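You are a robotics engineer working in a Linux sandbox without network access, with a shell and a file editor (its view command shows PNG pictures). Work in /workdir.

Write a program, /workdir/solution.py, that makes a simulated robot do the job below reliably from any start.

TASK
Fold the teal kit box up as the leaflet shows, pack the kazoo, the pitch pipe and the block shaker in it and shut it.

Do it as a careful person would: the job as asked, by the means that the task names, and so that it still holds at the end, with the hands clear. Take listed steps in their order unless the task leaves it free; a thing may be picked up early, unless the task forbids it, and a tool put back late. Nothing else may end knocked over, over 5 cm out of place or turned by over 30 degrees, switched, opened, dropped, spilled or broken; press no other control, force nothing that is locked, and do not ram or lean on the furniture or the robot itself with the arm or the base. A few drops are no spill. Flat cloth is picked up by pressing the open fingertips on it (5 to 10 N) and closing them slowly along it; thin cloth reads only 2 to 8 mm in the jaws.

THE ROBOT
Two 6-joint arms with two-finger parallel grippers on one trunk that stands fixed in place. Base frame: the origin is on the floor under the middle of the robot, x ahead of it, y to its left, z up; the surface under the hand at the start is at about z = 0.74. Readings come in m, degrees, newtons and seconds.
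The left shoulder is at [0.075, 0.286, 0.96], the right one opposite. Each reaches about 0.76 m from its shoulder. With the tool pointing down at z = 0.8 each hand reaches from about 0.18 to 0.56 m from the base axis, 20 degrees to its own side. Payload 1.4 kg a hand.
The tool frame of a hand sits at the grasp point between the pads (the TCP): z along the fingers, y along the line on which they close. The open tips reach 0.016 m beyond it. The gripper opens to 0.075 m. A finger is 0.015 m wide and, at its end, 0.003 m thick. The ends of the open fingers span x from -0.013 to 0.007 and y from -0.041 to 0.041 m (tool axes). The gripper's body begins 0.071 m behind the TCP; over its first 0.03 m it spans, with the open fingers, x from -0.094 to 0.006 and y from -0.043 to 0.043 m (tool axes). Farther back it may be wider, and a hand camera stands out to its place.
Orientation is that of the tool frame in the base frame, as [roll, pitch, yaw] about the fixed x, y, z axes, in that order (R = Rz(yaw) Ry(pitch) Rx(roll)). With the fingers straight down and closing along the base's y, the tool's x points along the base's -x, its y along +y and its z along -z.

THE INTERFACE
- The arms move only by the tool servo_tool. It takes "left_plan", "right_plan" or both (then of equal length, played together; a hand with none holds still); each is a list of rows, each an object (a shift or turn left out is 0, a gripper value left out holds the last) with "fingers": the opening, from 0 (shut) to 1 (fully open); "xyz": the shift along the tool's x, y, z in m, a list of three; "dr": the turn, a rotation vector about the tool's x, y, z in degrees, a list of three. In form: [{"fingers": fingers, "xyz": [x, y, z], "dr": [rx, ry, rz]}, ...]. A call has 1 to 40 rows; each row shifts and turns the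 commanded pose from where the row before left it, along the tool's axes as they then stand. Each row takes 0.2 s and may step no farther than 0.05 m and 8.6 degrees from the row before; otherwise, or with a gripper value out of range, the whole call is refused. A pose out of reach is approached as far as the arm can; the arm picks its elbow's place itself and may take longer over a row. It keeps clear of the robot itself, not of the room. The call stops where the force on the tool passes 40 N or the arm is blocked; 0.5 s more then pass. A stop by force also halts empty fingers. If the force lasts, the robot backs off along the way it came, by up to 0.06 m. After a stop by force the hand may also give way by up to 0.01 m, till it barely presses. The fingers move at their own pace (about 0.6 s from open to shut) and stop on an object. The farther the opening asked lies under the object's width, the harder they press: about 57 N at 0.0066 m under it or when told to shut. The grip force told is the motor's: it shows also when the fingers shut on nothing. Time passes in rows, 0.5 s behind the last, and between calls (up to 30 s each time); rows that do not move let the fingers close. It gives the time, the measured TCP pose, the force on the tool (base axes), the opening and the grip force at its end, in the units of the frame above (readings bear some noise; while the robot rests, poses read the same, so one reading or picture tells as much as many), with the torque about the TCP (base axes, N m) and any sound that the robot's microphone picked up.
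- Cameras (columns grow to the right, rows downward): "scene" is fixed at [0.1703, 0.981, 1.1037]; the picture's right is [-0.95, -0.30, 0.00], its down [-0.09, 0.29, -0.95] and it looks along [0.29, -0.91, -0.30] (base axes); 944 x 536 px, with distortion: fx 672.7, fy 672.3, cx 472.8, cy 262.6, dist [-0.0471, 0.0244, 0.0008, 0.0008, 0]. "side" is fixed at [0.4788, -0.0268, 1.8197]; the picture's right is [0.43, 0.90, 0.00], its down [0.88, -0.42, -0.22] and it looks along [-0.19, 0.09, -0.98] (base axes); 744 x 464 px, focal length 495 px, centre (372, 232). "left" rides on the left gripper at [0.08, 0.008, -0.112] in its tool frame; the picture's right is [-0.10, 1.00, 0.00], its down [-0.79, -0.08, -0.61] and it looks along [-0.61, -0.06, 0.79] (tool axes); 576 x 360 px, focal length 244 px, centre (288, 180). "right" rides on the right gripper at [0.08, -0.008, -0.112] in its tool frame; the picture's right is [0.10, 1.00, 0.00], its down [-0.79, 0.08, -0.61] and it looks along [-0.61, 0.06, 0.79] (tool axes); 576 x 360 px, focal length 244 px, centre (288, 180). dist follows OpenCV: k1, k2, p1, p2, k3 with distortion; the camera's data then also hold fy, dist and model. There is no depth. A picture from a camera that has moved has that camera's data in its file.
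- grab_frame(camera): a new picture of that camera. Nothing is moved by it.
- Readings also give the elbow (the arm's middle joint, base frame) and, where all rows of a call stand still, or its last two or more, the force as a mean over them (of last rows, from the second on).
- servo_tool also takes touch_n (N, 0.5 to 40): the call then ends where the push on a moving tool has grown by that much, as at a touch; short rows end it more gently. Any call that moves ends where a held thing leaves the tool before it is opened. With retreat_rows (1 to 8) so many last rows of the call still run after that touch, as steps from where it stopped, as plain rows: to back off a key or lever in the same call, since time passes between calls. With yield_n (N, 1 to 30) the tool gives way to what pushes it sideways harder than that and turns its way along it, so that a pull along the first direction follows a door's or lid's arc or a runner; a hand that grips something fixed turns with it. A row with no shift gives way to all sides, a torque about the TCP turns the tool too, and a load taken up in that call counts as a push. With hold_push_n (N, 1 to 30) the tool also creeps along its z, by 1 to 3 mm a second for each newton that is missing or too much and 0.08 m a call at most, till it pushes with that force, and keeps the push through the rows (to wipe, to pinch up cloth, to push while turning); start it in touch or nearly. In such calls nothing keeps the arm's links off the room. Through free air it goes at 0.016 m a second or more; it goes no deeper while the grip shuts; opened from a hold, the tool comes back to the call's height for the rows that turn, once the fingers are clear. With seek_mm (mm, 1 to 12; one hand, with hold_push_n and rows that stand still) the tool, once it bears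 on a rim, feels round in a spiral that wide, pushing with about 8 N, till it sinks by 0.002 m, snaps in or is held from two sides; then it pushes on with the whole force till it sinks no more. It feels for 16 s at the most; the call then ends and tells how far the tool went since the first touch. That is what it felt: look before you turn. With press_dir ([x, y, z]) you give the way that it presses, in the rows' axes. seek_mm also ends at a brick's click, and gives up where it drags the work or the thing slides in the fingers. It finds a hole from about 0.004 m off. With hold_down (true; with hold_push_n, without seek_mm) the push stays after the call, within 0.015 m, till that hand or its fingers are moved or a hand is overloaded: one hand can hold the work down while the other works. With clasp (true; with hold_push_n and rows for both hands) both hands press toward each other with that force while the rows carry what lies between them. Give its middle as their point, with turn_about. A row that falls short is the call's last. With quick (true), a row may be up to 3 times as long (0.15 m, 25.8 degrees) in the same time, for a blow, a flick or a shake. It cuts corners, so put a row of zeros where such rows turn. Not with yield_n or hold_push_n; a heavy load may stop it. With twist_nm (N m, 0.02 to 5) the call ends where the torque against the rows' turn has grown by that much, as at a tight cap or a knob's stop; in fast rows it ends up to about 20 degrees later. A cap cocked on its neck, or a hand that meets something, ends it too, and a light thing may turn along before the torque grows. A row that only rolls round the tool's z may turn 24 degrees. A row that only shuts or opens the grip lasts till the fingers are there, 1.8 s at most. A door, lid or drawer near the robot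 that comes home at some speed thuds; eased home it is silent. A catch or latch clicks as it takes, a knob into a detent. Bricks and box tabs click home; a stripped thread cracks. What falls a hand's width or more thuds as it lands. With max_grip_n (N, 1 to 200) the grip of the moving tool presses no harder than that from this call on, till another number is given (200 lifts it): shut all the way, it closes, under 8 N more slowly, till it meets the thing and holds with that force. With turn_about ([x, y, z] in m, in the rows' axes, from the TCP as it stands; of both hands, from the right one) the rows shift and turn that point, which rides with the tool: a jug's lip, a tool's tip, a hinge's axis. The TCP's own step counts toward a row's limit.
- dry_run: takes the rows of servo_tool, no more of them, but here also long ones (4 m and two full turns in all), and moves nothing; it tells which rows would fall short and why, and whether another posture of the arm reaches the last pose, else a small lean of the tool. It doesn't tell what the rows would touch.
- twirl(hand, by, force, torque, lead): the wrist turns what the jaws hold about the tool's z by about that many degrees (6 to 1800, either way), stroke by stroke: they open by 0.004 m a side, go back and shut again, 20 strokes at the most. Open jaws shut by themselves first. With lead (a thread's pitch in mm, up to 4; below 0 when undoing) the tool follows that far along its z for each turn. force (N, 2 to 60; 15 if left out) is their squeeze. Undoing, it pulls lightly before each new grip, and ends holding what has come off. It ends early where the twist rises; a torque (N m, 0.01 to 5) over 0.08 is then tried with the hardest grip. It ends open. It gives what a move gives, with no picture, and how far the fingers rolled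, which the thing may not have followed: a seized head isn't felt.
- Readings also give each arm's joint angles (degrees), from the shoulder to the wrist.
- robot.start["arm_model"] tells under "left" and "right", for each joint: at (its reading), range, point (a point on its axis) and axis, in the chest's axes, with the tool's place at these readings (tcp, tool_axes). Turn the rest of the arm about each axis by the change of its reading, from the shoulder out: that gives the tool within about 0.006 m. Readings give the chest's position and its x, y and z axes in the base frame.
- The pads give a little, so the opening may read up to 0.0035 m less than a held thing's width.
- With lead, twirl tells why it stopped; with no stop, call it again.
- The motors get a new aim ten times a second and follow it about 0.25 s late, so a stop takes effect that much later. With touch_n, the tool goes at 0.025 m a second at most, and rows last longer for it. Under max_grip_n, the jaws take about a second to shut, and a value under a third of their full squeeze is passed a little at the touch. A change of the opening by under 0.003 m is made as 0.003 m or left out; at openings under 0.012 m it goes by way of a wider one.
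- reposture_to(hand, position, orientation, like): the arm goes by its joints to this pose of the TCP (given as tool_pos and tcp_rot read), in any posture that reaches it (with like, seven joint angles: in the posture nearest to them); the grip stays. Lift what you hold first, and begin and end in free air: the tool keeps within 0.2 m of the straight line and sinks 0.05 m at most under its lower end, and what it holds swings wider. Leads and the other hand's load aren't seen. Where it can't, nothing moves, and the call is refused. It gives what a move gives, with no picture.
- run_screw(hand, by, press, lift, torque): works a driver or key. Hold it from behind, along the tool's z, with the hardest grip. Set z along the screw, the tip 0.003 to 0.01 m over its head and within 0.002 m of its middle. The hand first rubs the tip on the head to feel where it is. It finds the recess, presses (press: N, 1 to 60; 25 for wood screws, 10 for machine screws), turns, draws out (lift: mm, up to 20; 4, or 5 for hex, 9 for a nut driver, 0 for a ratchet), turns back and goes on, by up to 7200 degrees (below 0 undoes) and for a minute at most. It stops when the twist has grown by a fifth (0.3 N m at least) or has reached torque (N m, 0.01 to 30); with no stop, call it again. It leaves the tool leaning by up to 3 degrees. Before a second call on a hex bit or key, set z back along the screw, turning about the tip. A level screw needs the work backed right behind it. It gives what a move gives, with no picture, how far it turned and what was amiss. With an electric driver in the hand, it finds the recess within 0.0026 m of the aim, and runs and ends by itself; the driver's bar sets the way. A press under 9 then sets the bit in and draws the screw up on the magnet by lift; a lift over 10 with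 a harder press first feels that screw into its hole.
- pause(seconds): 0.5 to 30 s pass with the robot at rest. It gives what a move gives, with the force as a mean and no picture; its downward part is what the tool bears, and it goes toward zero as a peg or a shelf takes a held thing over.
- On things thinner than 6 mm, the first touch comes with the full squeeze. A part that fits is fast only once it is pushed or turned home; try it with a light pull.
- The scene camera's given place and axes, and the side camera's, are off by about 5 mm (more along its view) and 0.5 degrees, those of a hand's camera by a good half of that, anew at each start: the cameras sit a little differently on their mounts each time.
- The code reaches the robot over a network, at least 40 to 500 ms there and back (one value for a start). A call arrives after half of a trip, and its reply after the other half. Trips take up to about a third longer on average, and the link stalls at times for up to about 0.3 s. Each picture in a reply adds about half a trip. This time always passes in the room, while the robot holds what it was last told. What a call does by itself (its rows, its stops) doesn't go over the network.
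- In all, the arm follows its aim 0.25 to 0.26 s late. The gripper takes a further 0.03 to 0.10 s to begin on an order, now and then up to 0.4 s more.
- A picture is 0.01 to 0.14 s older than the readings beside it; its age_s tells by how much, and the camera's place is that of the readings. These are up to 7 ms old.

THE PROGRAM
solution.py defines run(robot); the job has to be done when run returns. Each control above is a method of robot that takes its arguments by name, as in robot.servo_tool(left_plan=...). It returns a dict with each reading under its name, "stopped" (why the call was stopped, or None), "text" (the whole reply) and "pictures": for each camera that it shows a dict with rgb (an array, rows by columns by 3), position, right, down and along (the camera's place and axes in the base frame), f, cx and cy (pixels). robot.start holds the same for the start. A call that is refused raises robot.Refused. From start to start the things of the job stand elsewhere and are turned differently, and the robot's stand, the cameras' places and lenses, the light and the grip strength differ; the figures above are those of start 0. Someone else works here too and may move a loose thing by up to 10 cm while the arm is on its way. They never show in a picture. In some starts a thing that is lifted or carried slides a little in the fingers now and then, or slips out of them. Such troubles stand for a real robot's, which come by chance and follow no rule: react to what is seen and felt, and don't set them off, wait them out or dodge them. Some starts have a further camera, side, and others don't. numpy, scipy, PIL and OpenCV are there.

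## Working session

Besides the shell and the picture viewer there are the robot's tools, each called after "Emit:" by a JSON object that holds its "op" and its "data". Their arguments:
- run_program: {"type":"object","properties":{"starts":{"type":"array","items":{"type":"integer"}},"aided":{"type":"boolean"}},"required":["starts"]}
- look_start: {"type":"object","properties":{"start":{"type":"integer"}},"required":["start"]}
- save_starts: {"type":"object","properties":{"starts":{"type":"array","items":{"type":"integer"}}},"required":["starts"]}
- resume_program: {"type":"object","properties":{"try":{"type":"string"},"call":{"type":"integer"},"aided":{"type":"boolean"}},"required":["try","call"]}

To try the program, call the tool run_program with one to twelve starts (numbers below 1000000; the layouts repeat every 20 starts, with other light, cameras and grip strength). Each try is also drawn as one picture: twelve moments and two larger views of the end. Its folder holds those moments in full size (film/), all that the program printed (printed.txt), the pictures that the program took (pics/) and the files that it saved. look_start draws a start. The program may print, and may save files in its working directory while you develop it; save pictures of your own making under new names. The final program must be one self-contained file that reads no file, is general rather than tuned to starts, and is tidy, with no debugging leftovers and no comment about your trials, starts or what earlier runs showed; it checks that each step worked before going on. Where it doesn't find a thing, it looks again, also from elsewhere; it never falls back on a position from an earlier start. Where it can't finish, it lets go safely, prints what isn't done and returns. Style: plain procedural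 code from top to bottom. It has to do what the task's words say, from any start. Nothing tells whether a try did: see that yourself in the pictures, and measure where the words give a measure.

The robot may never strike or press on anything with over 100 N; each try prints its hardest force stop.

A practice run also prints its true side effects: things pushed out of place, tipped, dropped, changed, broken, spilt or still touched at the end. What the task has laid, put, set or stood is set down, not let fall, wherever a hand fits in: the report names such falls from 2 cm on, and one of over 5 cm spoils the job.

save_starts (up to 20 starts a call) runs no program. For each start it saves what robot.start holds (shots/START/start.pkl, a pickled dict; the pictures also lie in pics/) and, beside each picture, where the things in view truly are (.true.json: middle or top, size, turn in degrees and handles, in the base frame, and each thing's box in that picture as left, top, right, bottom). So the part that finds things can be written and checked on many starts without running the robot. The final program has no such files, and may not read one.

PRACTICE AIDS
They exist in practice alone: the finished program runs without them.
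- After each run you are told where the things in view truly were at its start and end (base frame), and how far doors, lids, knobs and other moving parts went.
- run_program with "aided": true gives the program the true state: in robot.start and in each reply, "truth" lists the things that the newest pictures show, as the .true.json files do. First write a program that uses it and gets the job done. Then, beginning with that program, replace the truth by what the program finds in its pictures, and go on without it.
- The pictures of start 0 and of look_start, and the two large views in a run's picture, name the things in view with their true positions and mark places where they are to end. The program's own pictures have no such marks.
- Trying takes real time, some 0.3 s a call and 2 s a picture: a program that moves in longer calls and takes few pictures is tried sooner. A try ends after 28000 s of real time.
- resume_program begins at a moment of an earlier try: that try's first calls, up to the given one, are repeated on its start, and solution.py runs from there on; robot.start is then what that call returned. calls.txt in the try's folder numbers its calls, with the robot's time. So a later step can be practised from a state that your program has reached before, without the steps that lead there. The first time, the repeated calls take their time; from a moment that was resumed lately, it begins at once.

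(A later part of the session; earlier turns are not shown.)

```bash
cd /workdir && cat runs/055_start16/log.txt | cut -c1-260; echo; grep -n "pull_front\|roll_inner\|fold_front_wall" runs/055_start16/trace.txt | cut -c1-200 | head -70
```

```text
  3 fit l ok 185/233 d[-11.   8.  -2.]  box [310. 132.   3.] err [ 8.  3. -0.]
  5 fit l ok 177/194 d[0. 0. 0.]  box [306. 132.   2.] err [ 4.  3. -1.]
  7 fit l ok 220/262 d[-2. -1.  0.]  box [308. 133.   3.] err [6. 4. 0.]
  room 475 ([0.566, 0.144, 0.873], [0.42, 0.193, 0.265], -85.0)
  10 fit r ok 243/258 d[ 8. -5.  6.]  box [304. 134.   2.] err [ 2.  5. -1.]
  12 fit r ok 197/226 d[ 2.  1. -0.]  box [303. 132.   1.] err [ 1.  3. -2.]
  14 fit r ok 217/247 d[-4. -2. -0.]  box [305. 131.   2.] err [ 3.  2. -1.]
  18 spot pitch n2 [ 204. -142.    0.] true [ 200. -140.   26.    9.    0.]
  18 spot kazoo n2 [ 300. -256.   27.] true [ 296. -254.   32.   13.    0.]
  18 spot block n2 [ 426. -211.   18.] true [ 425. -207.   19.   15.    0.]
[18 47s real 33] == 0 get_bearings |  | box [302. 129.   3.]
[19 51s real 35] == 1 make_room |  | box [302. 129.   3.]
  21 fit l ok 175/207 d[ 0.  1. -0.]  box [304. 130.   2.] err [ 2.  1. -1.]
  30 fit l ok 176/218 d[ 5. -0. -1.]  box [317. 105.   1.] err [ 2.  0. -1.]
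  32 fit l ok 151/158 d[-2.  1. -1.] fS-1/0(n62) box [319. 103.   1.] err [ 4. -2. -1.]
     pinch fS i22 g74 F15 A0 | i21 g65 F16 A0 | i21 g40 F21 A0 bias 0
  43 fit l ok 134/145 d[ 0.  1. -0.] fS-1/0(n48) box [320. 102.   1.] err [ 5. -3. -1.]
     pinch fS i24 g75 F16 A0 | i24 g68 F16 A0 | i24 g39 F20 A2 bias 0
  54 fit l ok 137/150 d[-0.  0. -0.] fS0/2(n49) box [320. 102.   1.] err [ 4. -2. -1.]
     pinch fS i22 g74 F14 A2 | i22 g66 F16 A2 | i19 g42 F20 A7 bias 0
  65 fit l ok 147/154 d[ 2.  1. -0.] fS4/7(n63) box [318. 102.   1.] err [ 5. -3. -1.]
     pinch fS i21 g74 F15 A7 | i20 g64 F16 A7 | i14 g45 F17 A45 bias 0
  76 fit l ok 141/149 d[8. 0. 0.] fS22/22(n62) box [310. 102.  -0.] err [ 6. -3. -1.]
     pinch fS i27 g75 F14 A22 | i25 g64 F16 A23 | i21 g44 F19 A76 | i17 g38 F23 A71 bias 0
  87 fit l ok 138/153 d[11.  1. -0.] fS41/39(n63) box [300. 103.  -1.] err [ 9. -1. -1.]
     pinch fS i32 g75 F14 A39 | i28 g48 F14 A56 | i31 g47 F24 A89 | i29 g31 F27 A110 | i29 g31 F25 A110 | i28 g17 F25 A131 bias 0
  101 fit l ok 133/145 d[ 2.  2. -0.] fS77/78(n50) box [298. 101.  -1.] err [ 5. -3. -1.]
  103 fit l ok 175/192 d[ 2. -1. -0.]  box [297. 103.  -0.] err [ 4. -1. -0.]
!! Trying to fold the sides up: a move was cut short (out of reach).
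[107 274s real 249] FAILED | fS78 | box [293. 104.   0.] | l [  0.6 113.    0.4] g0.0 | r [ -26.3 -116.8    1.9] g0.0
  114 fit l ok 187/209 d[1. 1. 0.]  box [296. 101.  -1.] err [ 4. -1. -1.]
  123 fit l ok 176/196 d[ 3. -1. -0.]  box [338.  99.  -1.] err [ 3. -2. -1.]
  132 fit l ok 169/193 d[ 3. -1. -0.]  box [345. 100.  -1.] err [ 4. -1. -1.]
  134 fit l ok 136/142 d[-2.  4.  0.] nS-0/0(n63) box [345.  96.  -1.] err [ 4. -5. -1.]
     pinch nS i20 g75 F13 A0 | i18 g64 F16 A0 | i11 g39 F15 A8 bias 0
  145 fit l ok 136/140 d[-2. -0. -0.] nS7/8(n64) box [347.  97.  -0.] err [ 5. -4. -0.]
     pinch nS i21 g75 F13 A8 | i19 g65 F18 A8 | i10 g41 F14 A39 bias 0
  156 fit l ok 142/145 d[-9. -1. -0.] nS21/20(n64) box [358. 100.   2.] err [ 4. -4. -0.]
     pinch nS i22 g75 F15 A20 | i20 g62 F15 A20 | i14 g44 F17 A68 | i12 g38 F18 A65 bias 0
  169 fit l ok 143/144 d[-9. -1.  0.] nS36/35(n65) box [368. 103.   4.] err [ 3. -4.  0.]
     pinch nS i28 g75 F12 A35 | i26 g62 F16 A36 | i27 g48 F18 A88 | i23 g27 F17 A112 | i23 g27 F18 A113 | i21 g15 F16 A130 bias 0
  182 fit l ok 127/133 d[-1. -0.  0.] nS77/77(n58) box [369. 103.   4.] err [ 6. -4. -0.]
[182 477s real 452] == 2 raise_sides | nS77 fS77 | box [363. 107.   4.]
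  184 fit l ok 208/219 d[ 0. -1.  0.]  box [369. 104.   4.] err [ 6. -3.  0.]
  192 fit r BAD 106/153 d[ 4. -4.  1.] nFE0/0(n0) fFE1/-0(n12) box [369. 104.   4.] err [ 6. -3.  0.]
  192 fit r BAD 105/153 d[25. -7.  1.] nFE0/0(n0) fFE1/-0(n12) box [385. 105.   6.] err [22. -2.  2.]
  194 fit r ok 161/229 d[ 3. -4.  1.] nFE83/0(n8) fFE5/-0(n6) box [367. 106.   4.] err [ 4. -1. -0.]
  202 fit r BAD 147/204 d[-2. -0. -0.] nFE0/0(n0) fFE88/87(n43) box [367. 106.   4.] err [ 4. -1. -0.]
  202 fit r BAD 144/205 d[ 4. -1. -0.] nFE0/0(n0) fFE88/87(n43) box [375. 105.   3.] err [12. -2. -1.]
  204 fit r BAD 141/203 d[-1. -0. -0.] nFE0/0(n0) fFE87/87(n0) box [367. 106.   4.] err [ 4. -1. -0.]
  204 fit r BAD 141/203 d[17. -7. -0.] nFE0/0(n0) fFE87/87(n0) box [380. 105.   6.] err [17. -2.  2.]
  206 fit r ok 286/355 d[-1.  1.  0.] nFE-1/0(n6) fFE88/87(n33) box [369. 105.   3.] err [ 6. -2. -1.]
  214 fit r ok 167/220 d[ 0. -1. -0.] nFE91/89(n19) fFE87/87(n43) box [368. 106.   4.] err [ 5. -1. -0.]
[216 579s real 570] == 3 fold_front_ears | nFE89 nS72 fFE87 fS73 | box [363. 107.   4.]
  218 fit r ok 203/222 d[ 0. -1. -0.]  box [367. 107.   4.] err [ 4. -0. -0.]
  225 fit l BAD 121/211 d[-0.  3.  0.] nBE0/0(n0) fBE-2/0(n11) box [367. 107.   4.] err [ 4. -0. -0.]
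  225 fit l BAD 126/210 d[16.  8.  0.] nBE0/0(n0) fBE-2/0(n11) box [375. 105.   0.] err [12. -2. -4.]
  227 fit l BAD 145/263 d[1. 1. 0.] nBE3/0(n0) fBE-3/0(n14) box [367. 107.   4.] err [ 4. -0. -0.]
  227 fit l BAD 142/264 d[ 6. -0.  0.] nBE3/0(n0) fBE-4/0(n13) box [370. 105.   3.] err [ 7. -2. -1.]
  229 fit l BAD 140/285 d[ 1.  1. -0.] nBE0/0(n0) fBE-3/0(n7) box [367. 107.   4.] err [ 4. -0. -0.]
  229 fit l BAD 145/283 d[ 5. -4. -0.] nBE0/0(n0) fBE-4/0(n7) box [370. 100.   3.] err [ 7. -7. -1.]
!! Trying to fold the back ears in: the box does not look as it should.
[229 596s real 589] FAILED | nFE89 nS72 fFE87 fS73 | box [363. 107.   4.] | l [-21.2  86.6 211.7] g75.0 | r [  -1.8 -121.5   -1.7] g0.0
  236 fit r ok 197/220 d[ 0. -1. -0.]  box [367. 108.   4.] err [ 4.  1. -0.]
  242 fit l BAD 133/211 d[-2.  4.  0.] nBE0/0(n0) fBE-2/0(n13) box [367. 108.   4.] err [ 4.  1. -0.]
  242 fit l BAD 132/211 d[16.  7.  0.] nBE0/0(n0) fBE-2/0(n12) box [375. 105.   0.] err [12. -2. -4.]
  244 fit l BAD 156/268 d[1. 1. 0.] nBE3/0(n0) fBE-5/0(n10) box [367. 108.   4.] err [ 4.  1. -0.]
  244 fit l BAD 156/269 d[ 7. -1. -0.] nBE3/0(n0) fBE-5/0(n10) box [370. 105.   3.] err [ 7. -2. -1.]
  246 fit l ok 182/296 d[1. 1. 0.] nBE3/0(n8) fBE-5/0(n6) box [364. 105.   3.] err [ 1. -2. -1.]
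  260 fit l ok 160/243 d[-2.  3.  0.] nBE88/88(n18) fBE84/84(n13) box [367. 104.   4.] err [ 4. -3. -0.]
[262 700s real 704] == 4 fold_back_ears | nFE89 nS70 fFE87 fS75 nBE88 fBE84 | box [363. 107.   4.]
  264 fit l ok 145/174 d[-0. -0. -0.] FW-1/0(n66) WT4/0(n44) box [367. 104.   4.] err [ 4. -3. -0.]
  266 fit l ok 143/174 d[ 0. -0. -0.] WT5/0(n43) box [367. 104.   4.] err [ 4. -3. -0.]
     pinch IW i21 g75 F14 A0 | i18 g75 F14 A0 | i17 g65 F15 A0 | i9 g42 F20 A36 bias -2
  283 fit l BAD 70/186 d[-4. -6. -1.] WT48/4(n20) box [367. 104.   4.] err [ -7. -16.   3.]
  283 fit l ok 142/198 d[ 3.  3. -0.] WT9/4(n52) box [379. 118.   1.] err [ 5. -2. -0.]
     pinch IW i19 g75 F15 A8 | i15 g65 F15 A9 | i6 g40 F17 A44 bias -2
  294 fit l BAD 51/172 d[-1. -1.  0.] WT63/5(n19) box [379. 118.   1.] err [  3. -22.  -0.]
  294 fit l BAD 36/216 d[-5. -3. -0.] WT114/5(n0) box [400.  -5.   0.] err [  24. -145.   -1.]
  296 fit l BAD 69/222 d[-0. -1.  0.] WT65/5(n24) box [379. 118.   1.] err [  3. -22.  -0.]
  296 fit l ok 168/241 d[ 3.  3. -0.] WT15/5(n55) box [381. 138.   1.] err [ 5. -2. -0.]
     pinch IW i18 g75 F14 A17 | i17 g65 F14 A17 | i12 g41 F18 A55 | i13 g40 F25 A59 bias -2
  308 fit l BAD 56/170 d[-2. -3. -0.] WT63/6(n23) box [381. 138.   1.] err [ -1. -20.   2.]
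  308 fit l BAD 30/225 d[-0.  5. -0.] WT114/6(n0) box [395.  30.  -3.] err [  13. -128.   -2.]
  310 fit l BAD 79/239 d[-2. -4.  0.] WT66/6(n29) box [381. 138.   1.] err [ -1. -20.   2.]
  310 fit l ok 170/266 d[ 6. -5. -0.] WT25/6(n55) box [387. 157.  -1.] err [ 5. -1. -0.]
     pinch IW i22 g75 F14 A30 | i19 g63 F14 A30 | i20 g43 F22 A94 | i21 g24 F24 A122 | i22 g24 F27 A124 | i20 g13 F24 A151 bias -2
  325 fit l ok 126/172 d[-3. -0.  0.] WT86/10(n27) box [390. 157.  -1.] err [ 5. -2. -0.]
  331 fit r ok 158/338 d[ 9. -0. -1.] WT86/10(n55) box [385. 155.  -2.] err [ 0. -4. -1.]
!! Trying to fold the front wall up and lock its inner wall: the inner wall's tabs do not click into their slots.
[379 967s real 992] FAILED | FW42 WT10 nFE72 IW34 nS77 fFE74 fS78 nBE87 fBE70 | box [380. 143.  -1.] | l [-93.9 264.6 249.1] g0.0 | r [ 45.  -79.4  88.2] g0.0
  386 fit l ok 73/179 d[-1. 10.  0.] FW1/42(n35) WT77/10(n29) box [384. 147.  -1.] err [ 4.  4. -0.]
  388 fit l ok 70/170 d[0. 0. 0.] WT79/10(n31) box [384. 147.  -1.] err [ 4.  4. -0.]
  394 fit r BAD 86/274 d[2. 7. 0.] WT78/10(n0) box [384. 147.  -1.] err [ 4.  4. -0.]
  394 fit r BAD 86/276 d[38.  7.  0.] WT75/10(n0) box [395. 160.   6.] err [15. 17.  7.]
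  396 fit r BAD 140/345 d[1. 6. 0.] WT84/10(n0) box [384. 147.  -1.] err [ 4.  4. -0.]
  396 fit r BAD 136/345 d[11.  6.  0.] WT84/10(n0) box [390. 150.   0.] err [10.  7.  1.]
  398 fit r BAD 112/306 d[1. 4. 1.] WT78/10(n0) box [384. 147.  -1.] err [ 4.  4. -0.]
  398 fit r BAD 115/318 d[16.  2. -0.] WT78/10(n0) box [395. 140.   0.] err [15. -3.  1.]
!! Trying to fold the front wall up and lock its inner wall: the box does not look as it should.
[398 1005s real 1023] FAILED | FW42 WT10 nFE72 IW34 nS77 fFE75 fS79 nBE87 fBE60 | box [380. 143.  -1.] | l [-6.3 28.7 -0.7] g0.0 | r [ -33.6 -185.   199.5] g75.0
  405 fit l BAD 55/177 d[0. 2. 0.] FW3/42(n32) WT80/10(n29) box [384. 147.  -1.] err [ 4.  5. -0.]
  407 fit l ok 134/232 d[0. 6. 0.] FW9/42(n33) WT78/10(n33) box [384. 141.  -2.] err [ 4. -1. -1.]
  409 fit l ok 73/163 d[-0. -5.  0.] WT73/10(n34) box [384. 146.  -1.] err [ 4.  4. -0.]
  415 fit r BAD 73/268 d[2. 5. 0.] WT69/10(n0) box [384. 146.  -1.] err [ 4.  3. -0.]
  415 fit r BAD 107/330 d[38. -4.  1.] WT90/10(n31) box [395. 160.   6.] err [15. 17.  7.]
  417 fit r BAD 138/342 d[2. 4. 0.] WT75/10(n0) box [384. 146.  -1.] err [ 4.  3. -0.]
  417 fit r BAD 136/345 d[12.  8.  0.] WT75/10(n0) box [390. 150.   0.] err [10.  7.  1.]
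  419 fit r BAD 113/304 d[1. 3. 0.] WT69/10(n0) box [384. 146.  -1.] err [ 4.  3. -0.]
  419 fit r BAD 116/314 d[17.  2. -0.] WT69/10(n0) box [395. 140.   0.] err [15. -3.  1.]
!! Trying to fold the front wall up and lock its inner wall: the box does not look as it should.
[419 1050s real 1061] FAILED | FW42 WT10 nFE72 IW34 nS77 fFE75 fS78 nBE87 fBE63 | box [380. 143.  -1.] | l [-7.  28.8 -0.7] g0.0 | r [ -33.6 -183.9  200.5] g75.0
!! Not done: fold the front wall up and lock its inner wall; fold the lid's wings and flap up; square the back ears; fold the back wall up; pack the instruments; shut the lid.

275:327 864s hold_down:341<fold_front_wall:1053 |  | B [385. 159.  -1.] | l[-9.  25.7 13.1] g0.0/44 F[-0.  0.  2.] 
277:329 867s hold_down:343<fold_front_wall:1053 | fBE73 | B [385. 159.  -1.] | l[-10.9  27.2  -1.2] g0.0/44 F[-0. -1. 14.] 
279:332 875s travel:219<pull_front_wall:995 |  | B [385. 159.  -1.] | r[ -13.2 -138.5   75.5] g44.7/0 F[-4. -4. -1.] 
280:333 877s pull_front_wall:996<fold_front_wall:1056 |  | B [385. 159.  -1.] | r[ -13.1 -132.9   23.2] g44.7/0 F[1. 1. 1.] 
281:334 878s settle:278<pull_front_wall:997 |  | B [385. 159.  -1.] | r[ -13.8 -135.5   17.4] g44.7/0 F[ 3.  2. -0.] 
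282:335 879s settle:278<pull_front_wall:997 |  | B [385. 159.  -1.] | r[ -19.1 -138.6   16.5] g44.7/0 F[ 4.  4. -1.] 
283:336 880s settle:278<pull_front_wall:997 |  | B [385. 159.  -1.] | r[ -11.4 -131.3   23. ] g44.7/0 F[ 2.  3. -1.] 
284:337 882s close_on:285<pull_front_wall:998 | WT6 IW80 fBE72 | B [385. 159.  -1.] | r[  -9.6 -137.7   23.9] g2.3/30 F[ 3.  1. -0.] 
285:338 883s close_on:285<pull_front_wall:998 |  | B [385. 159.  -1.] | r[  -9.6 -137.7   23.9] g2.3/30 F[ 1.  1. -0.] 
286:339 887s pull_front_wall:1000<fold_front_wall:1056 | FW86 IW-2 fFE88 | B [385. 159.  -1.] | r[-12.6 -85.5  74.8] g2.3/30 F[ -6. -11.  -1.] 
287:340 896s pull_front_wall:1001<fold_front_wall:1056 |  | B [384. 159.  -1.] 
288:341 900s pull_front_wall:1002<fold_front_wall:1056 | FW43 WT9 IW34 fFE87 fBE72 | B [384. 159.  -1.] | r[ -11.1 -118.2  104.3] g44.7/0 F[-2. -3. -2.] 
289:342 902s roll_inner_wall:1011<fold_front_wall:1057 |  | B [384. 159.  -1.] | r[ -14.4 -161.    60.3] g44.7/0 F[-0. -2.  0.] 
290:343 907s roll_inner_wall:1012<fold_front_wall:1057 | FW95 WT14 nFE110 IW64 nS75 fFE118 | B [384. 159.  -1.] | r[-15.  -72.4  53.8] g49.8/0 F[-4. -6.  7.] 
291:344 909s roll_inner_wall:1016<fold_front_wall:1057 | WT15 nFE111 IW68 nS77 fFE117 fS77 | B [384. 159.  -1.] | r[-15.2 -70.2  49.3] g45.6/0 F[-2. -5. 14.] 
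292:345 910s roll_inner_wall:1016<fold_front_wall:1057 | WT17 nFE115 IW71 nS79 fS78 | B [384. 159.  -1.] | r[-14.8 -68.2  47.2] g24.1/8 F[-3. -5. 14.] 
293:346 912s roll_inner_wall:1016<fold_front_wall:1057 | WT18 | B [384. 159.  -1.] | r[-12.9 -74.1  47.6] g34.0/0 F[ 1.  2. 14.] 
294:347 913s roll_inner_wall:1016<fold_front_wall:1057 | FW94 IW72 nS79 fS79 | B [384. 159.  -1.] | r[-14.6 -70.4  47.3] g20.2/6 F[-4. -6. 14.] 
295:348 914s roll_inner_wall:1016<fold_front_wall:1057 |  | B [384. 159.  -1.] | r[-13.  -75.6  47.6] g29.2/0 F[ 3.  2. 13.] 
296:349 915s roll_inner_wall:1016<fold_front_wall:1057 | IW73 | B [384. 159.  -1.] | r[-14.8 -70.6  48.4] g19.7/4 F[-4. -5.  7.] 
297:350 917s roll_inner_wall:1017<fold_front_wall:1057 | FW93 nFE105 IW72 fFE105 | B [384. 159.  -1.] | r[-12.7 -75.4  50.6] g8.4/3 F[3. 3. 9.] 
298:351 922s roll_inner_wall:1018<fold_front_wall:1057 | nFE104 | B [384. 159.  -1.] 
299:352 924s roll_inner_wall:1019<fold_front_wall:1057 | WT19 | B [384. 159.  -1.] | r[-14.3 -93.8  50.5] g59.4/0 F[ 3.  0. 10.] 
300:353 926s lift:324<roll_inner_wall:1020 | FW54 WT10 nFE89 IW35 nS77 fFE87 | B [384. 159.  -1.] | r[-10.7 -85.4  97. ] g59.8/0 F[-3. -3. -2.] 
304:357 938s hold_down:341<fold_front_wall:1060 |  | B [384. 159.  -1.] | r[ -3.6 -76.9  61.1] g0.0/43 F[-0.  1.  2.] 
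308:361 942s hold_down:343<fold_front_wall:1060 | FW37 nS78 | B [382. 150.  -1.] | r[-19.8 -92.9   6.6] g0.0/44 F[3. 3. 6.] 
309:362 944s fold_front_wall:1061 |  | B [382. 150.  -1.] 
310:363 946s lift:324<fold_front_wall:1062 | FW42 | B [382. 150.  -1.] | r[ -6.  -77.9  86.9] g0.0/43 F[-1. -2. -2.] 
312:365 948s hold_down:341<fold_front_wall:1060 |  | B [382. 150.  -1.] | r[-46.2 -76.8  59.1] g0.0/44 F[-0.  0.  2.] 
316:369 953s hold_down:343<fold_front_wall:1060 | FW39 nFE72 nS77 | B [380. 145.  -1.] | r[-57.7 -94.8   4.5] g0.0/43 F[3. 7. 5.] 
317:370 954s fold_front_wall:1061 |  | B [380. 145.  -1.] 
318:371 956s lift:324<fold_front_wall:1062 | FW42 | B [380. 144.  -1.] | r[-45.5 -79.8  87.6] g0.0/43 F[-1. -1. -2.] 
320:373 959s hold_down:341<fold_front_wall:1060 |  | B [380. 144.  -1.] | r[ 47.8 -80.7  58.4] g0.0/43 F[0. 2. 1.] 
324:377 964s hold_down:343<fold_front_wall:1060 | FW31 fFE74 | B [380. 143.  -1.] | r[ 24.8 -99.2   4.1] g0.0/43 F[-1. -2.  7.] 
325:378 965s fold_front_wall:1061 |  | B [380. 143.  -1.] 
326:379 967s lift:324<fold_front_wall:1062 | FW42 | B [380. 143.  -1.] | r[ 45.  -79.4  88.2] g0.0/43 F[-1. -2. -1.] 
334:390 992s hold_down:341<fold_front_wall:1053 |  | B [380. 143.  -1.] | l[-10.2  26.1  14.8] g0.0/39 F[-2. -1.  1.] 
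336:392 995s hold_down:343<fold_front_wall:1053 | fFE75 fBE61 | B [380. 143.  -1.] | l[-6.2 28.8 -0.7] g0.0/38 F[-1. -0. 15.] 
348:411 1037s hold_down:341<fold_front_wall:1053 |  | B [380. 142.  -1.] | l[-10.8  23.9  13.1] g0.0/40 F[ 0. -0.  1.] 
350:413 1040s hold_down:343<fold_front_wall:1053 | fBE63 | B [380. 142.  -1.] | l[-7.  29.  -0.7] g0.0/39 F[-3. -1. 16.] 
```

```bash
cd /workdir && cat runs/055_start13/log.txt | cut -c1-200; grep -n "slide" runs/055_start13/trace.txt | cut -c1-220 | head -50
```

```text
  3 fit l ok 217/231 d[-5. -3.  0.]  box [371. 102.  -5.] err [ 6. -1. -2.]
  5 fit l ok 166/186 d[ 1.  2. -0.]  box [368.  99.  -5.] err [ 3. -4. -2.]
  7 fit l ok 197/243 d[-1. -1.  0.]  box [369. 101.  -4.] err [ 4. -2. -1.]
  room 522 ([0.61, 0.089, 0.873], [0.42, 0.193, 0.265], -91.0)
  10 fit r ok 245/254 d[ 1. -6.  8.]  box [368. 101.  -4.] err [ 3. -2. -1.]
  12 fit r ok 166/207 d[-0.  2.  0.]  box [367.  97.  -5.] err [ 2. -6. -2.]
  14 fit r ok 244/279 d[-1. -0. -0.]  box [366.  96.  -4.] err [ 1. -7. -1.]
  18 spot pitch n2 [ 552. -217.    0.] true [ 555. -205.  166.    9.    0.]
  18 spot kazoo n2 [ 321. -208.   90.] true [ 323. -196.   91.   13.    0.]
  18 spot block n2 [ 414. -355.   72.] true [ 412. -341.   57.   15.    0.]
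[18 49s real 35] == 0 get_bearings |  | box [365. 103.  -3.]
[19 54s real 37] == 1 make_room |  | box [365. 103.  -3.]
  21 fit l ok 182/214 d[ 0.  1. -0.]  box [366.  95.  -4.] err [ 1. -8. -1.]
  30 fit l ok 202/242 d[-5. -3. -1.]  box [366.  98.  -4.] err [ 1. -5. -1.]
  39 fit l ok 213/255 d[-5. -3. -0.]  box [366.  97.  -4.] err [ 2. -6. -1.]
  48 fit l ok 208/255 d[-5. -3. -0.]  box [366.  97.  -4.] err [ 2. -6. -1.]
  57 fit l ok 209/250 d[-5. -3. -0.]  box [366.  98.  -4.] err [ 2. -5. -1.]
!! Trying to fold the sides up: the box does not slide to where it can be folded.
[64 186s real 142] FAILED |  | box [364. 103.  -3.] | l [40.2 59.7 79.2] g0.0 | r [ -56.6 -522.6  253.9] g0.0
  71 fit l ok 220/258 d[-5. -2.  0.]  box [367.  97.  -4.] err [ 3. -6. -1.]
  80 fit l ok 215/259 d[-4. -2. -0.]  box [366.  97.  -3.] err [ 2. -6. -1.]
  89 fit l ok 207/250 d[-5. -2. -0.]  box [366.  97.  -3.] err [ 2. -6. -1.]
  98 fit l ok 217/259 d[-5. -2. -0.]  box [366.  97.  -3.] err [ 2. -6. -1.]
  107 fit l ok 217/260 d[-4. -2. -0.]  box [366.  97.  -3.] err [ 2. -6. -1.]
!! Trying to fold the sides up: the box does not slide to where it can be folded.
[114 329s real 254] FAILED |  | box [364. 103.  -2.] | l [35.  67.4 80.3] g0.0 | r [ -55.4 -525.   252.2] g0.0
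  121 fit l ok 221/258 d[-5. -2.  0.]  box [366.  97.  -3.] err [ 2. -6. -1.]
  130 fit l ok 209/248 d[-4. -1. -0.]  box [366.  97.  -3.] err [ 2. -6. -1.]
  139 fit l ok 202/238 d[-3. -1. -0.]  box [365.  97.  -3.] err [ 2. -5. -1.]
  148 fit l ok 221/257 d[-3. -1. -0.]  box [364.  97.  -3.] err [ 1. -5. -1.]
  157 fit l ok 208/250 d[-3. -1. -0.]  box [364.  97.  -3.] err [ 1. -6. -1.]
!! Trying to fold the sides up: the box does not slide to where it can be folded.
[164 471s real 365] FAILED |  | box [362. 103.  -1.] | l [26.8 72.2 84.5] g0.0 | r [ -56.  -525.2  254. ] g0.0
!! Not done: fold the sides up; fold the front ears in; fold the back ears in; fold the front wall up and lock its inner wall; fold the lid's wings and flap up; square the back ears; fold the back wal
13:22 61s travel:219<slide_once:847 |  | B [365. 103.  -3.] | l[41.3 60.7 78.6] g0.0/40 F[-3. -1.  0.] 
14:23 66s travel:219<slide_once:847 |  | B [365. 103.  -3.] | r[ -22.7 -114.1   75.6] g0.0/41 F[ 2. -0.  1.] 
15:24 68s slide_once:848<slide_box:867 |  | B [365. 103.  -3.] | l[41.9 60.6 14.9] g0.0/40 F[-0. -0.  1.] | r[ -23.6 -115.2   11.9] g0.0/40 F[-2. -1.  2.] 
16:25 70s slide_once:849<slide_box:867 |  | B [365. 103.  -3.] | l[39.2 62.3  0.9] g0.0/40 F[ 2. -0.  7.] | r[ -23.9 -117.1    1. ] g0.0/41 F[-1. -2.  9.] 
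17:26 73s slide_once:851<slide_box:867 |  | B [365. 103.  -3.] | l[37.1 65.2  1. ] g0.0/40 F[ 4. -3.  5.] | r[ -21.6 -117.1    1.4] g0.0/41 F[-4. -2.  7.] 
18:27 76s slide_once:855<slide_box:867 |  | B [365. 103.  -3.] | l[36.9 63.6 77.3] g0.0/41 F[-0. -0. -2.] | r[ -24.7 -119.5   76.9] g0.0/41 F[-0.  0. -2.] 
21:31 87s travel:219<slide_once:847 |  | B [365. 103.  -3.] | l[40.4 61.3 79.2] g0.0/35 F[-5.  1. -0.] 
22:32 92s travel:219<slide_once:847 |  | B [365. 103.  -3.] | r[ -22.4 -116.6   75.6] g0.0/41 F[ 1. -0.  1.] 
23:33 94s slide_once:848<slide_box:867 |  | B [365. 103.  -3.] | l[40.8 61.6 15.6] g0.0/35 F[-1. -1.  2.] | r[ -23.4 -115.5   13.1] g0.0/41 F[ 1. -0.  2.] 
24:34 96s slide_once:849<slide_box:867 |  | B [365. 103.  -3.] | l[38.8 62.9  0.9] g0.0/36 F[ 0. -1.  7.] | r[ -23.5 -116.4    1. ] g0.0/41 F[ 2. -1.  9.] 
25:35 99s slide_once:851<slide_box:867 |  | B [364. 103.  -3.] | l[37.3 64.4  0.8] g0.0/35 F[ 4. -3.  4.] | r[ -20.3 -118.6    1.5] g0.0/41 F[-4. -1.  8.] 
26:36 102s slide_once:855<slide_box:867 |  | B [364. 103.  -3.] | l[37.9 62.7 78.1] g0.0/35 F[ 3. -1. -2.] | r[ -22.1 -121.5   76.9] g0.0/41 F[-0. -0. -1.] 
29:40 113s travel:219<slide_once:847 |  | B [364. 103.  -3.] | l[41.1 62.  79.9] g0.0/39 F[ 0. -1.  0.] 
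30:41 119s travel:219<slide_once:847 |  | B [364. 103.  -3.] | r[ -23.5 -114.4   73.7] g0.0/41 F[-2. -2.  1.] 
31:42 120s slide_once:848<slide_box:867 |  | B [364. 103.  -3.] | l[39.8 62.  15.7] g0.0/39 F[-1. -0.  1.] | r[ -22.7 -113.8   10.7] g0.0/41 F[ 1. -1.  2.] 
32:43 123s slide_once:849<slide_box:867 |  | B [364. 103.  -3.] | l[38.  63.6  0.6] g0.0/39 F[-3. -0.  7.] | r[ -23.7 -116.3    1. ] g0.0/41 F[ 1. -1. 10.] 
33:44 125s slide_once:851<slide_box:867 |  | B [364. 103.  -3.] | l[35.8 66.2  1.1] g0.0/39 F[ 5. -4.  5.] | r[ -21.3 -117.7    1. ] g0.0/41 F[-4. -1.  8.] 
34:45 128s slide_once:855<slide_box:867 |  | B [364. 103.  -3.] | l[35.6 63.4 79.5] g0.0/39 F[-0.  0. -1.] | r[ -24.5 -121.3   74.8] g0.0/41 F[-1. -1. -2.] 
37:49 139s travel:219<slide_once:847 |  | B [364. 103.  -3.] | l[39.6 60.8 79.3] g0.0/41 F[-4.  0.  0.] 
38:50 145s travel:219<slide_once:847 |  | B [364. 103.  -3.] | r[ -21.2 -115.8   74.9] g0.0/41 F[-0. -0.  1.] 
39:51 147s slide_once:848<slide_box:867 |  | B [364. 103.  -3.] | l[40.2 61.6 16.4] g0.0/41 F[ 1. -1.  1.] | r[ -23.3 -115.8   11.7] g0.0/41 F[0. 0. 1.] 
40:52 149s slide_once:849<slide_box:867 |  | B [364. 103.  -3.] | l[37.5 63.5  0.4] g0.0/40 F[-2.  0.  7.] | r[ -23.6 -117.2    0.9] g0.0/41 F[-1. -2. 10.] 
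41:53 152s slide_once:851<slide_box:867 |  | B [364. 103.  -3.] | l[35.7 65.6  1. ] g0.0/41 F[ 4. -4.  4.] | r[ -20.6 -118.9    1. ] g0.0/41 F[-4. -1.  7.] 
42:54 154s slide_once:855<slide_box:867 |  | B [364. 103.  -3.] | l[35.2 63.9 79.5] g0.0/41 F[-1. -0. -2.] | r[ -23.7 -121.9   76.4] g0.0/41 F[ 2.  2. -1.] 
45:58 166s travel:219<slide_once:847 |  | B [364. 103.  -3.] | l[40.4 61.5 79.5] g0.0/37 F[-4. -0.  0.] 
46:59 171s travel:219<slide_once:847 |  | B [364. 103.  -3.] | r[ -22.4 -116.7   74.2] g0.0/40 F[2. 0. 1.] 
47:60 173s slide_once:848<slide_box:867 |  | B [364. 103.  -3.] | l[39.1 61.3 15.7] g0.0/38 F[ 1. -1.  1.] | r[ -23.4 -117.2   10.9] g0.0/40 F[ 1. -0.  1.] 
48:61 175s slide_once:849<slide_box:867 |  | B [364. 103.  -3.] | l[37.9 63.7  0.4] g0.0/38 F[-4.  0.  7.] | r[ -23.1 -117.6    1. ] g0.0/41 F[ 1. -2. 10.] 
49:62 178s slide_once:851<slide_box:867 |  | B [364. 103.  -3.] | l[36.5 65.5  0.8] g0.0/38 F[ 4. -5.  5.] | r[ -20.1 -119.9    1.2] g0.0/41 F[-6. -1.  8.] 
50:63 181s slide_once:855<slide_box:867 |  | B [364. 103.  -3.] | l[36.4 63.7 79.2] g0.0/38 F[-0. -0. -1.] | r[ -22.2 -124.5   74.9] g0.0/40 F[-0.  0. -3.] 
57:72 202s travel:219<slide_once:847 |  | B [364. 103.  -3.] | l[38.7 60.8 79.9] g0.0/38 F[-5.  0.  1.] 
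58:73 208s travel:219<slide_once:847 |  | B [364. 103.  -3.] | r[ -21.7 -118.4   73.3] g0.0/41 F[-2. -1.  0.] 
59:74 210s slide_once:848<slide_box:867 |  | B [364. 103.  -3.] | l[39.  61.7 14.8] g0.0/38 F[-0. -2.  1.] | r[ -22.7 -117.2   10.9] g0.0/40 F[-0. -1.  1.] 
60:75 212s slide_once:849<slide_box:867 |  | B [364. 103.  -3.] | l[36.8 64.2  0.6] g0.0/39 F[ 2.  0. 11.] | r[ -22.9 -118.8    0.9] g0.0/41 F[-0. -2. 10.] 
61:76 215s slide_once:851<slide_box:867 |  | B [364. 103.  -3.] | l[34.7 67.   0.9] g0.0/39 F[ 4. -3.  4.] | r[ -20.4 -120.5    1.2] g0.0/41 F[-5. -1.  7.] 
62:77 218s slide_once:855<slide_box:867 |  | B [364. 103.  -2.] | l[34.7 65.5 80.5] g0.0/38 F[-1.  1. -1.] | r[ -22.4 -125.1   74.1] g0.0/41 F[-1.  0. -2.] 
65:81 229s travel:219<slide_once:847 |  | B [364. 103.  -2.] | l[39.7 61.  80.1] g0.0/40 F[-0. -1.  0.] 
66:82 235s travel:219<slide_once:847 |  | B [364. 103.  -2.] | r[ -21.8 -117.9   72.2] g0.0/41 F[-0. -1.  1.] 
67:83 236s slide_once:848<slide_box:867 |  | B [364. 103.  -2.] | l[38.2 63.2 17.1] g0.0/40 F[-2. -1.  2.] | r[ -22.9 -118.    10.7] g0.0/41 F[1. 0. 1.] 
68:84 239s slide_once:849<slide_box:867 |  | B [364. 103.  -2.] | l[36.6 64.6  0.7] g0.0/40 F[ 2. -0.  8.] | r[ -23.1 -118.7    0.9] g0.0/41 F[ 1. -1. 10.] 
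69:85 241s slide_once:851<slide_box:867 |  | B [364. 103.  -2.] | l[33.4 68.5  1. ] g0.0/40 F[ 5. -3.  3.] | r[ -20.1 -120.8    1. ] g0.0/41 F[-5. -0.  8.] 
70:86 244s slide_once:855<slide_box:867 |  | B [364. 103.  -2.] | l[32.7 68.1 80.4] g0.0/41 F[-1. -0. -2.] | r[ -21.5 -125.1   74.8] g0.0/40 F[-1.  1. -2.] 
73:90 255s travel:219<slide_once:847 |  | B [364. 103.  -2.] | l[38.3 63.1 79.9] g0.0/41 F[-3.  0.  1.] 
74:91 261s travel:219<slide_once:847 |  | B [364. 103.  -2.] | r[ -22.5 -117.5   74.3] g0.0/41 F[2. 0. 1.] 
75:92 263s slide_once:848<slide_box:867 |  | B [364. 103.  -2.] | l[38.6 62.8 17. ] g0.0/41 F[ 0. -0.  1.] | r[ -22.7 -117.6   10.1] g0.0/41 F[0. 0. 2.] 
76:93 265s slide_once:849<slide_box:867 |  | B [364. 103.  -2.] | l[36.2 64.2  0.8] g0.0/40 F[ 4. -1. 10.] | r[ -23.3 -118.7    0.8] g0.0/41 F[ 1. -0. 10.] 
77:94 267s slide_once:851<slide_box:867 |  | B [364. 103.  -2.] | l[32.5 69.1  0.9] g0.0/41 F[ 5. -3.  3.] | r[ -20.5 -120.8    1.3] g0.0/40 F[-5. -1.  8.] 
78:95 270s slide_once:855<slide_box:867 |  | B [364. 103.  -2.] | l[31.6 70.  80.8] g0.0/41 F[-1.  0. -3.] | r[ -22.2 -125.8   74.3] g0.0/41 F[ 1.  1. -2.] 
81:99 281s travel:219<slide_once:847 |  | B [364. 103.  -2.] | l[39.1 61.7 80.2] g0.0/37 F[-2. -0. -0.] 
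82:100 287s travel:219<slide_once:847 |  | B [364. 103.  -2.] | r[ -21.8 -118.1   73.4] g0.0/41 F[-0. -1.  2.] 
```

```bash
cd /workdir && awk '$1>=266 && $1<=325' runs/055_start16/trace.txt | cut -c1-170 | sed 's/<raise_flap:[0-9]*//'; cat runs/055_start16/*.json 2>/dev/null | head -5; ls runs/055_start16
```

```text
267 709s pinch:905<pinch:1514 |  | B [363. 107.   4.] | l[ -13.7 -152.    13.3] g75.0/0 F[-1.  1.  2.] 
268 710s settle:278<pinch:907 |  | B [363. 107.   4.] | l[ -19.1 -147.4    0.9] g74.8/0 F[-4.  4.  2.] 
269 711s settle:278<pinch:907 |  | B [363. 107.   4.] | l[ -12.4 -154.3   12.7] g75.0/0 F[ 5. -4. -2.] 
270 711s settle:278<pinch:907 |  | B [363. 107.   4.] | l[ -16.8 -147.6    9.4] g75.0/0 F[-1.  1.  0.] 
271 714s pinch:908<pinch:1514 |  | B [363. 107.   4.] | l[ -15.5 -148.    -1.7] g74.8/0 F[-0. -1. 14.] 
272 715s pinch:912<pinch:1514 |  | B [363. 107.   4.] | l[ -13.8 -151.5    9.5] g75.0/0 F[ 2. -3. -1.] 
273 716s pinch:914<pinch:1514 |  | B [363. 107.   4.] | l[ -13.8 -153.4   10.5] g75.0/0 F[ 0.  0. -0.] 
274 717s settle:278<pinch:907 |  | B [363. 107.   4.] | l[ -14.6 -153.3    8.3] g75.0/0 F[-1.  1.  1.] 
275 718s settle:278<pinch:907 |  | B [363. 107.   4.] | l[ -15.2 -154.7    5.9] g75.0/0 F[-5.  6.  1.] 
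276 719s settle:278<pinch:907 |  | B [363. 107.   4.] | l[ -17.  -151.3    7.2] g75.0/0 F[ 4. -4. -2.] 
277 721s pinch:908<pinch:1514 |  | B [363. 107.   4.] | l[ -15.3 -151.    -1.7] g74.8/0 F[-1.  4. 14.] 
278 722s pinch:916<pinch:1514 |  | B [363. 106.   4.] | l[ -13.5 -147.6   -1.3] g65.1/10 F[ 3. -5. 15.] 
279 729s pinch:919<pinch:1514 | WT19 IW17 fFE89 fS83 | B [372. 117.   1.] | l[ -14.7 -140.    10.5] g41.8/6 F[-4. -7. 20.] 
280 737s pinch:930<pinch:1514 |  | B [372. 117.   1.] 
281 741s pinch:931<pinch:1514 | WT4 IW4 fFE87 fS78 | B [374. 120.   1.] | l[ -15.3 -153.6   76.1] g75.0/0 F[-6.  7. -1.] 
282 743s travel:219<look:728 |  | B [374. 120.   1.] | l[ -15.1 -124.3   82.5] g75.0/0 F[ 2. -3.  0.] 
284 746s pinch:905<pinch:1514 |  | B [374. 120.   1.] | l[ -13.9 -155.7   12.4] g75.0/0 F[ 3. -3.  0.] 
285 746s settle:278<pinch:907 |  | B [374. 120.   1.] | l[ -15.7 -150.2    3. ] g75.0/0 F[-2.  1. -0.] 
286 748s settle:278<pinch:907 |  | B [374. 120.   1.] | l[ -12.7 -155.7   11.8] g75.0/0 F[ 5. -4. -1.] 
287 748s settle:278<pinch:907 |  | B [374. 120.   1.] | l[ -15.9 -153.1    6.9] g75.0/0 F[-0.  1.  0.] 
288 750s pinch:908<pinch:1514 |  | B [374. 120.   1.] | l[ -15.9 -150.    -1.7] g74.8/0 F[-1. -0. 15.] 
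289 752s pinch:916<pinch:1514 |  | B [374. 118.   1.] | l[ -15.3 -148.7   -1.8] g64.9/11 F[ 2. -5. 15.] 
290 760s pinch:919<pinch:1514 | WT16 IW28 fFE93 fS80 nBE88 fBE83 | B [377. 130.   1.] | l[ -14.6 -142.3   10.9] g40.1/10 F[-1. -5. 17.] 
291 767s pinch:930<pinch:1514 |  | B [377. 130.   1.] 
292 772s pinch:931<pinch:1514 | WT5 IW11 fFE87 fS78 | B [376. 140.   1.] | l[ -14.8 -153.9   76.1] g75.0/0 F[-7.  7. -1.] 
293 773s travel:219<look:728 |  | B [376. 140.   1.] | l[ -14.4 -124.8   82.8] g75.0/0 F[ 5. -6.  0.] 
295 776s travel:219<look:728 |  | B [376. 140.   1.] | l[ -22.6 -100.2  131.7] g75.0/0 F[ 4. -3. -0.] 
297 779s pinch:905<pinch:1514 |  | B [376. 140.   1.] | l[ -12.5 -153.4   12.9] g75.0/0 F[-0.  1.  1.] 
298 780s settle:278<pinch:907 |  | B [376. 140.   1.] | l[ -15.4 -152.2    4.8] g75.0/0 F[-2.  2. -0.] 
299 781s settle:278<pinch:907 |  | B [376. 140.   1.] | l[ -14.9 -151.8    6.4] g75.0/0 F[ 2. -2. -2.] 
300 783s pinch:908<pinch:1514 |  | B [376. 140.   1.] | l[ -13.6 -150.8   -1.8] g75.0/0 F[ 3. -1. 14.] 
301 784s pinch:916<pinch:1514 |  | B [376. 138.   1.] | l[ -12.2 -147.    -1.6] g64.9/8 F[ 2. -2. 14.] 
302 788s pinch:919<pinch:1514 | WT18 nFE88 IW38 fFE96 fS82 | B [382. 153.  -1.] | l[ -11.9 -137.1   10.4] g40.7/10 F[-1. -6. 18.] 
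303 794s pinch:922<pinch:1514 | WT14 IW45 fFE107 fS84 | B [382. 153.  -1.] | l[ -13.2 -134.9    9.5] g40.1/6 F[-3. -6. 25.] 
304 801s pinch:926<pinch:1514 | WT13 IW47 | B [382. 153.  -1.] 
305 808s pinch:930<pinch:1514 |  | B [382. 153.  -1.] 
306 812s pinch:931<pinch:1514 | WT6 IW24 fFE87 fS78 | B [382. 158.  -1.] | l[ -14.5 -150.7   76.4] g75.0/0 F[-5.  6. -1.] 
307 814s travel:219<look:728 |  | B [382. 158.  -1.] | l[ -13.6 -124.4   82.9] g75.0/0 F[ 3. -2.  0.] 
309 816s travel:219<look:728 |  | B [382. 158.  -1.] | l[ -24.2 -100.1  132.2] g75.0/0 F[ 4. -3. -1.] 
311 819s pinch:905<pinch:1514 |  | B [382. 158.  -1.] | l[ -15.6 -148.9   10.6] g75.0/0 F[-1.  1.  1.] 
312 820s settle:278<pinch:907 |  | B [382. 158.  -1.] | l[ -17.8 -146.2    4.4] g75.0/0 F[-2.  1.  1.] 
313 821s settle:278<pinch:907 |  | B [382. 158.  -1.] | l[ -15.3 -149.4    5.6] g75.0/0 F[-4.  4.  1.] 
314 822s settle:278<pinch:907 |  | B [382. 158.  -1.] | l[ -11.8 -152.1   11.8] g75.0/0 F[ 1. -1. -2.] 
315 824s pinch:908<pinch:1514 |  | B [382. 158.  -1.] | l[ -14.7 -147.1   -1.8] g75.0/0 F[ 2. -0. 14.] 
316 826s pinch:916<pinch:1514 |  | B [382. 156.  -1.] | l[ -13.9 -144.3   -1.7] g63.2/6 F[ 0. -0. 14.] 
317 830s pinch:919<pinch:1514 | WT24 IW70 fFE111 fS88 | B [382. 156.  -1.] | l[ -13.7 -130.     9.8] g43.3/0 F[-4. -6. 22.] 
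318 834s pinch:922<pinch:1514 | WT22 IW101 fFE113 fS92 | B [382. 156.  -1.] | l[ -15.9 -121.1    4.8] g24.1/0 F[-5. -4. 24.] 
319 835s pinch:924<pinch:1514 | IW103 | B [382. 156.  -2.] | l[ -16.9 -119.8    4.8] g23.9/0 F[-6. -5. 27.] 
320 838s pinch:925<pinch:1514 | WT17 IW134 fFE111 | B [383. 156.  -2.] | l[ -17.7 -117.7    2.5] g13.4/11 F[-5. -4. 24.] 
321 844s pinch:926<pinch:1514 | WT15 IW136 | B [383. 156.  -2.] 
322 852s pinch:930<pinch:1514 | WT14 IW137 | B [383. 157.  -2.] 
323 856s pinch:931<pinch:1514 | WT10 IW81 fFE87 fS78 | B [385. 159.  -1.] | l[ -15.3 -148.2   76.6] g75.0/0 F[-3.  2. -1.] 
324 857s travel:219<look:728 |  | B [385. 159.  -1.] | l[ -15.9 -124.6   82.4] g75.0/0 F[ 4. -3.  1.] 
c
calls.txt
film
film.png
log.txt
pics
printed.txt
solution.py
st_0.pkl
st_1.pkl
st_2.pkl
st_3.pkl
st_4.pkl
trace.txt
v
```

```bash
cd /workdir && ls runs; grep -l "WT" runs/*/log.txt | head -30
```

```text
002_start0
003_start11
003_start13
003_start9
004_start0
005_start13
006_start13
007_start13
008_start13
009_start13
010_start13
011_start13
012_start13
013_start13
014_start13
015_start13
016_start13
017_start13
018_start13
019_start13
020_start13
021_start13
022_start13
023_start13
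024_start13
025_start13
026_start13
027_start13
028_start13
029_start13
030_start13
031_start13
032_start13
033_start13
034_start13
035_start13
036_start13
037_start13
038_start13
039_start13
040_start13
041_start13
042_start13
043_start13
044_start13
045_start13
046_start13
047_start13
048_start13
049_start13
050_start13
051_start13
052_start13
053_start3
054_start1
054_start10
054_start16
054_start6
055_start1
055_start10
055_start13
055_start16
055_start5
055_start6
runs/020_start13/log.txt
runs/021_start13/log.txt
runs/023_start13/log.txt
runs/024_start13/log.txt
runs/025_start13/log.txt
runs/026_start13/log.txt
runs/027_start13/log.txt
runs/028_start13/log.txt
runs/029_start13/log.txt
runs/030_start13/log.txt
runs/031_start13/log.txt
runs/032_start13/log.txt
runs/033_start13/log.txt
runs/034_start13/log.txt
runs/035_start13/log.txt
runs/038_start13/log.txt
runs/039_start13/log.txt
runs/040_start13/log.txt
runs/041_start13/log.txt
runs/042_start13/log.txt
runs/043_start13/log.txt
runs/044_start13/log.txt
runs/045_start13/log.txt
runs/046_start13/log.txt
runs/047_start13/log.txt
runs/048_start13/log.txt
runs/049_start13/log.txt
runs/050_start13/log.txt
runs/051_start13/log.txt
runs/052_start13/log.txt
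```

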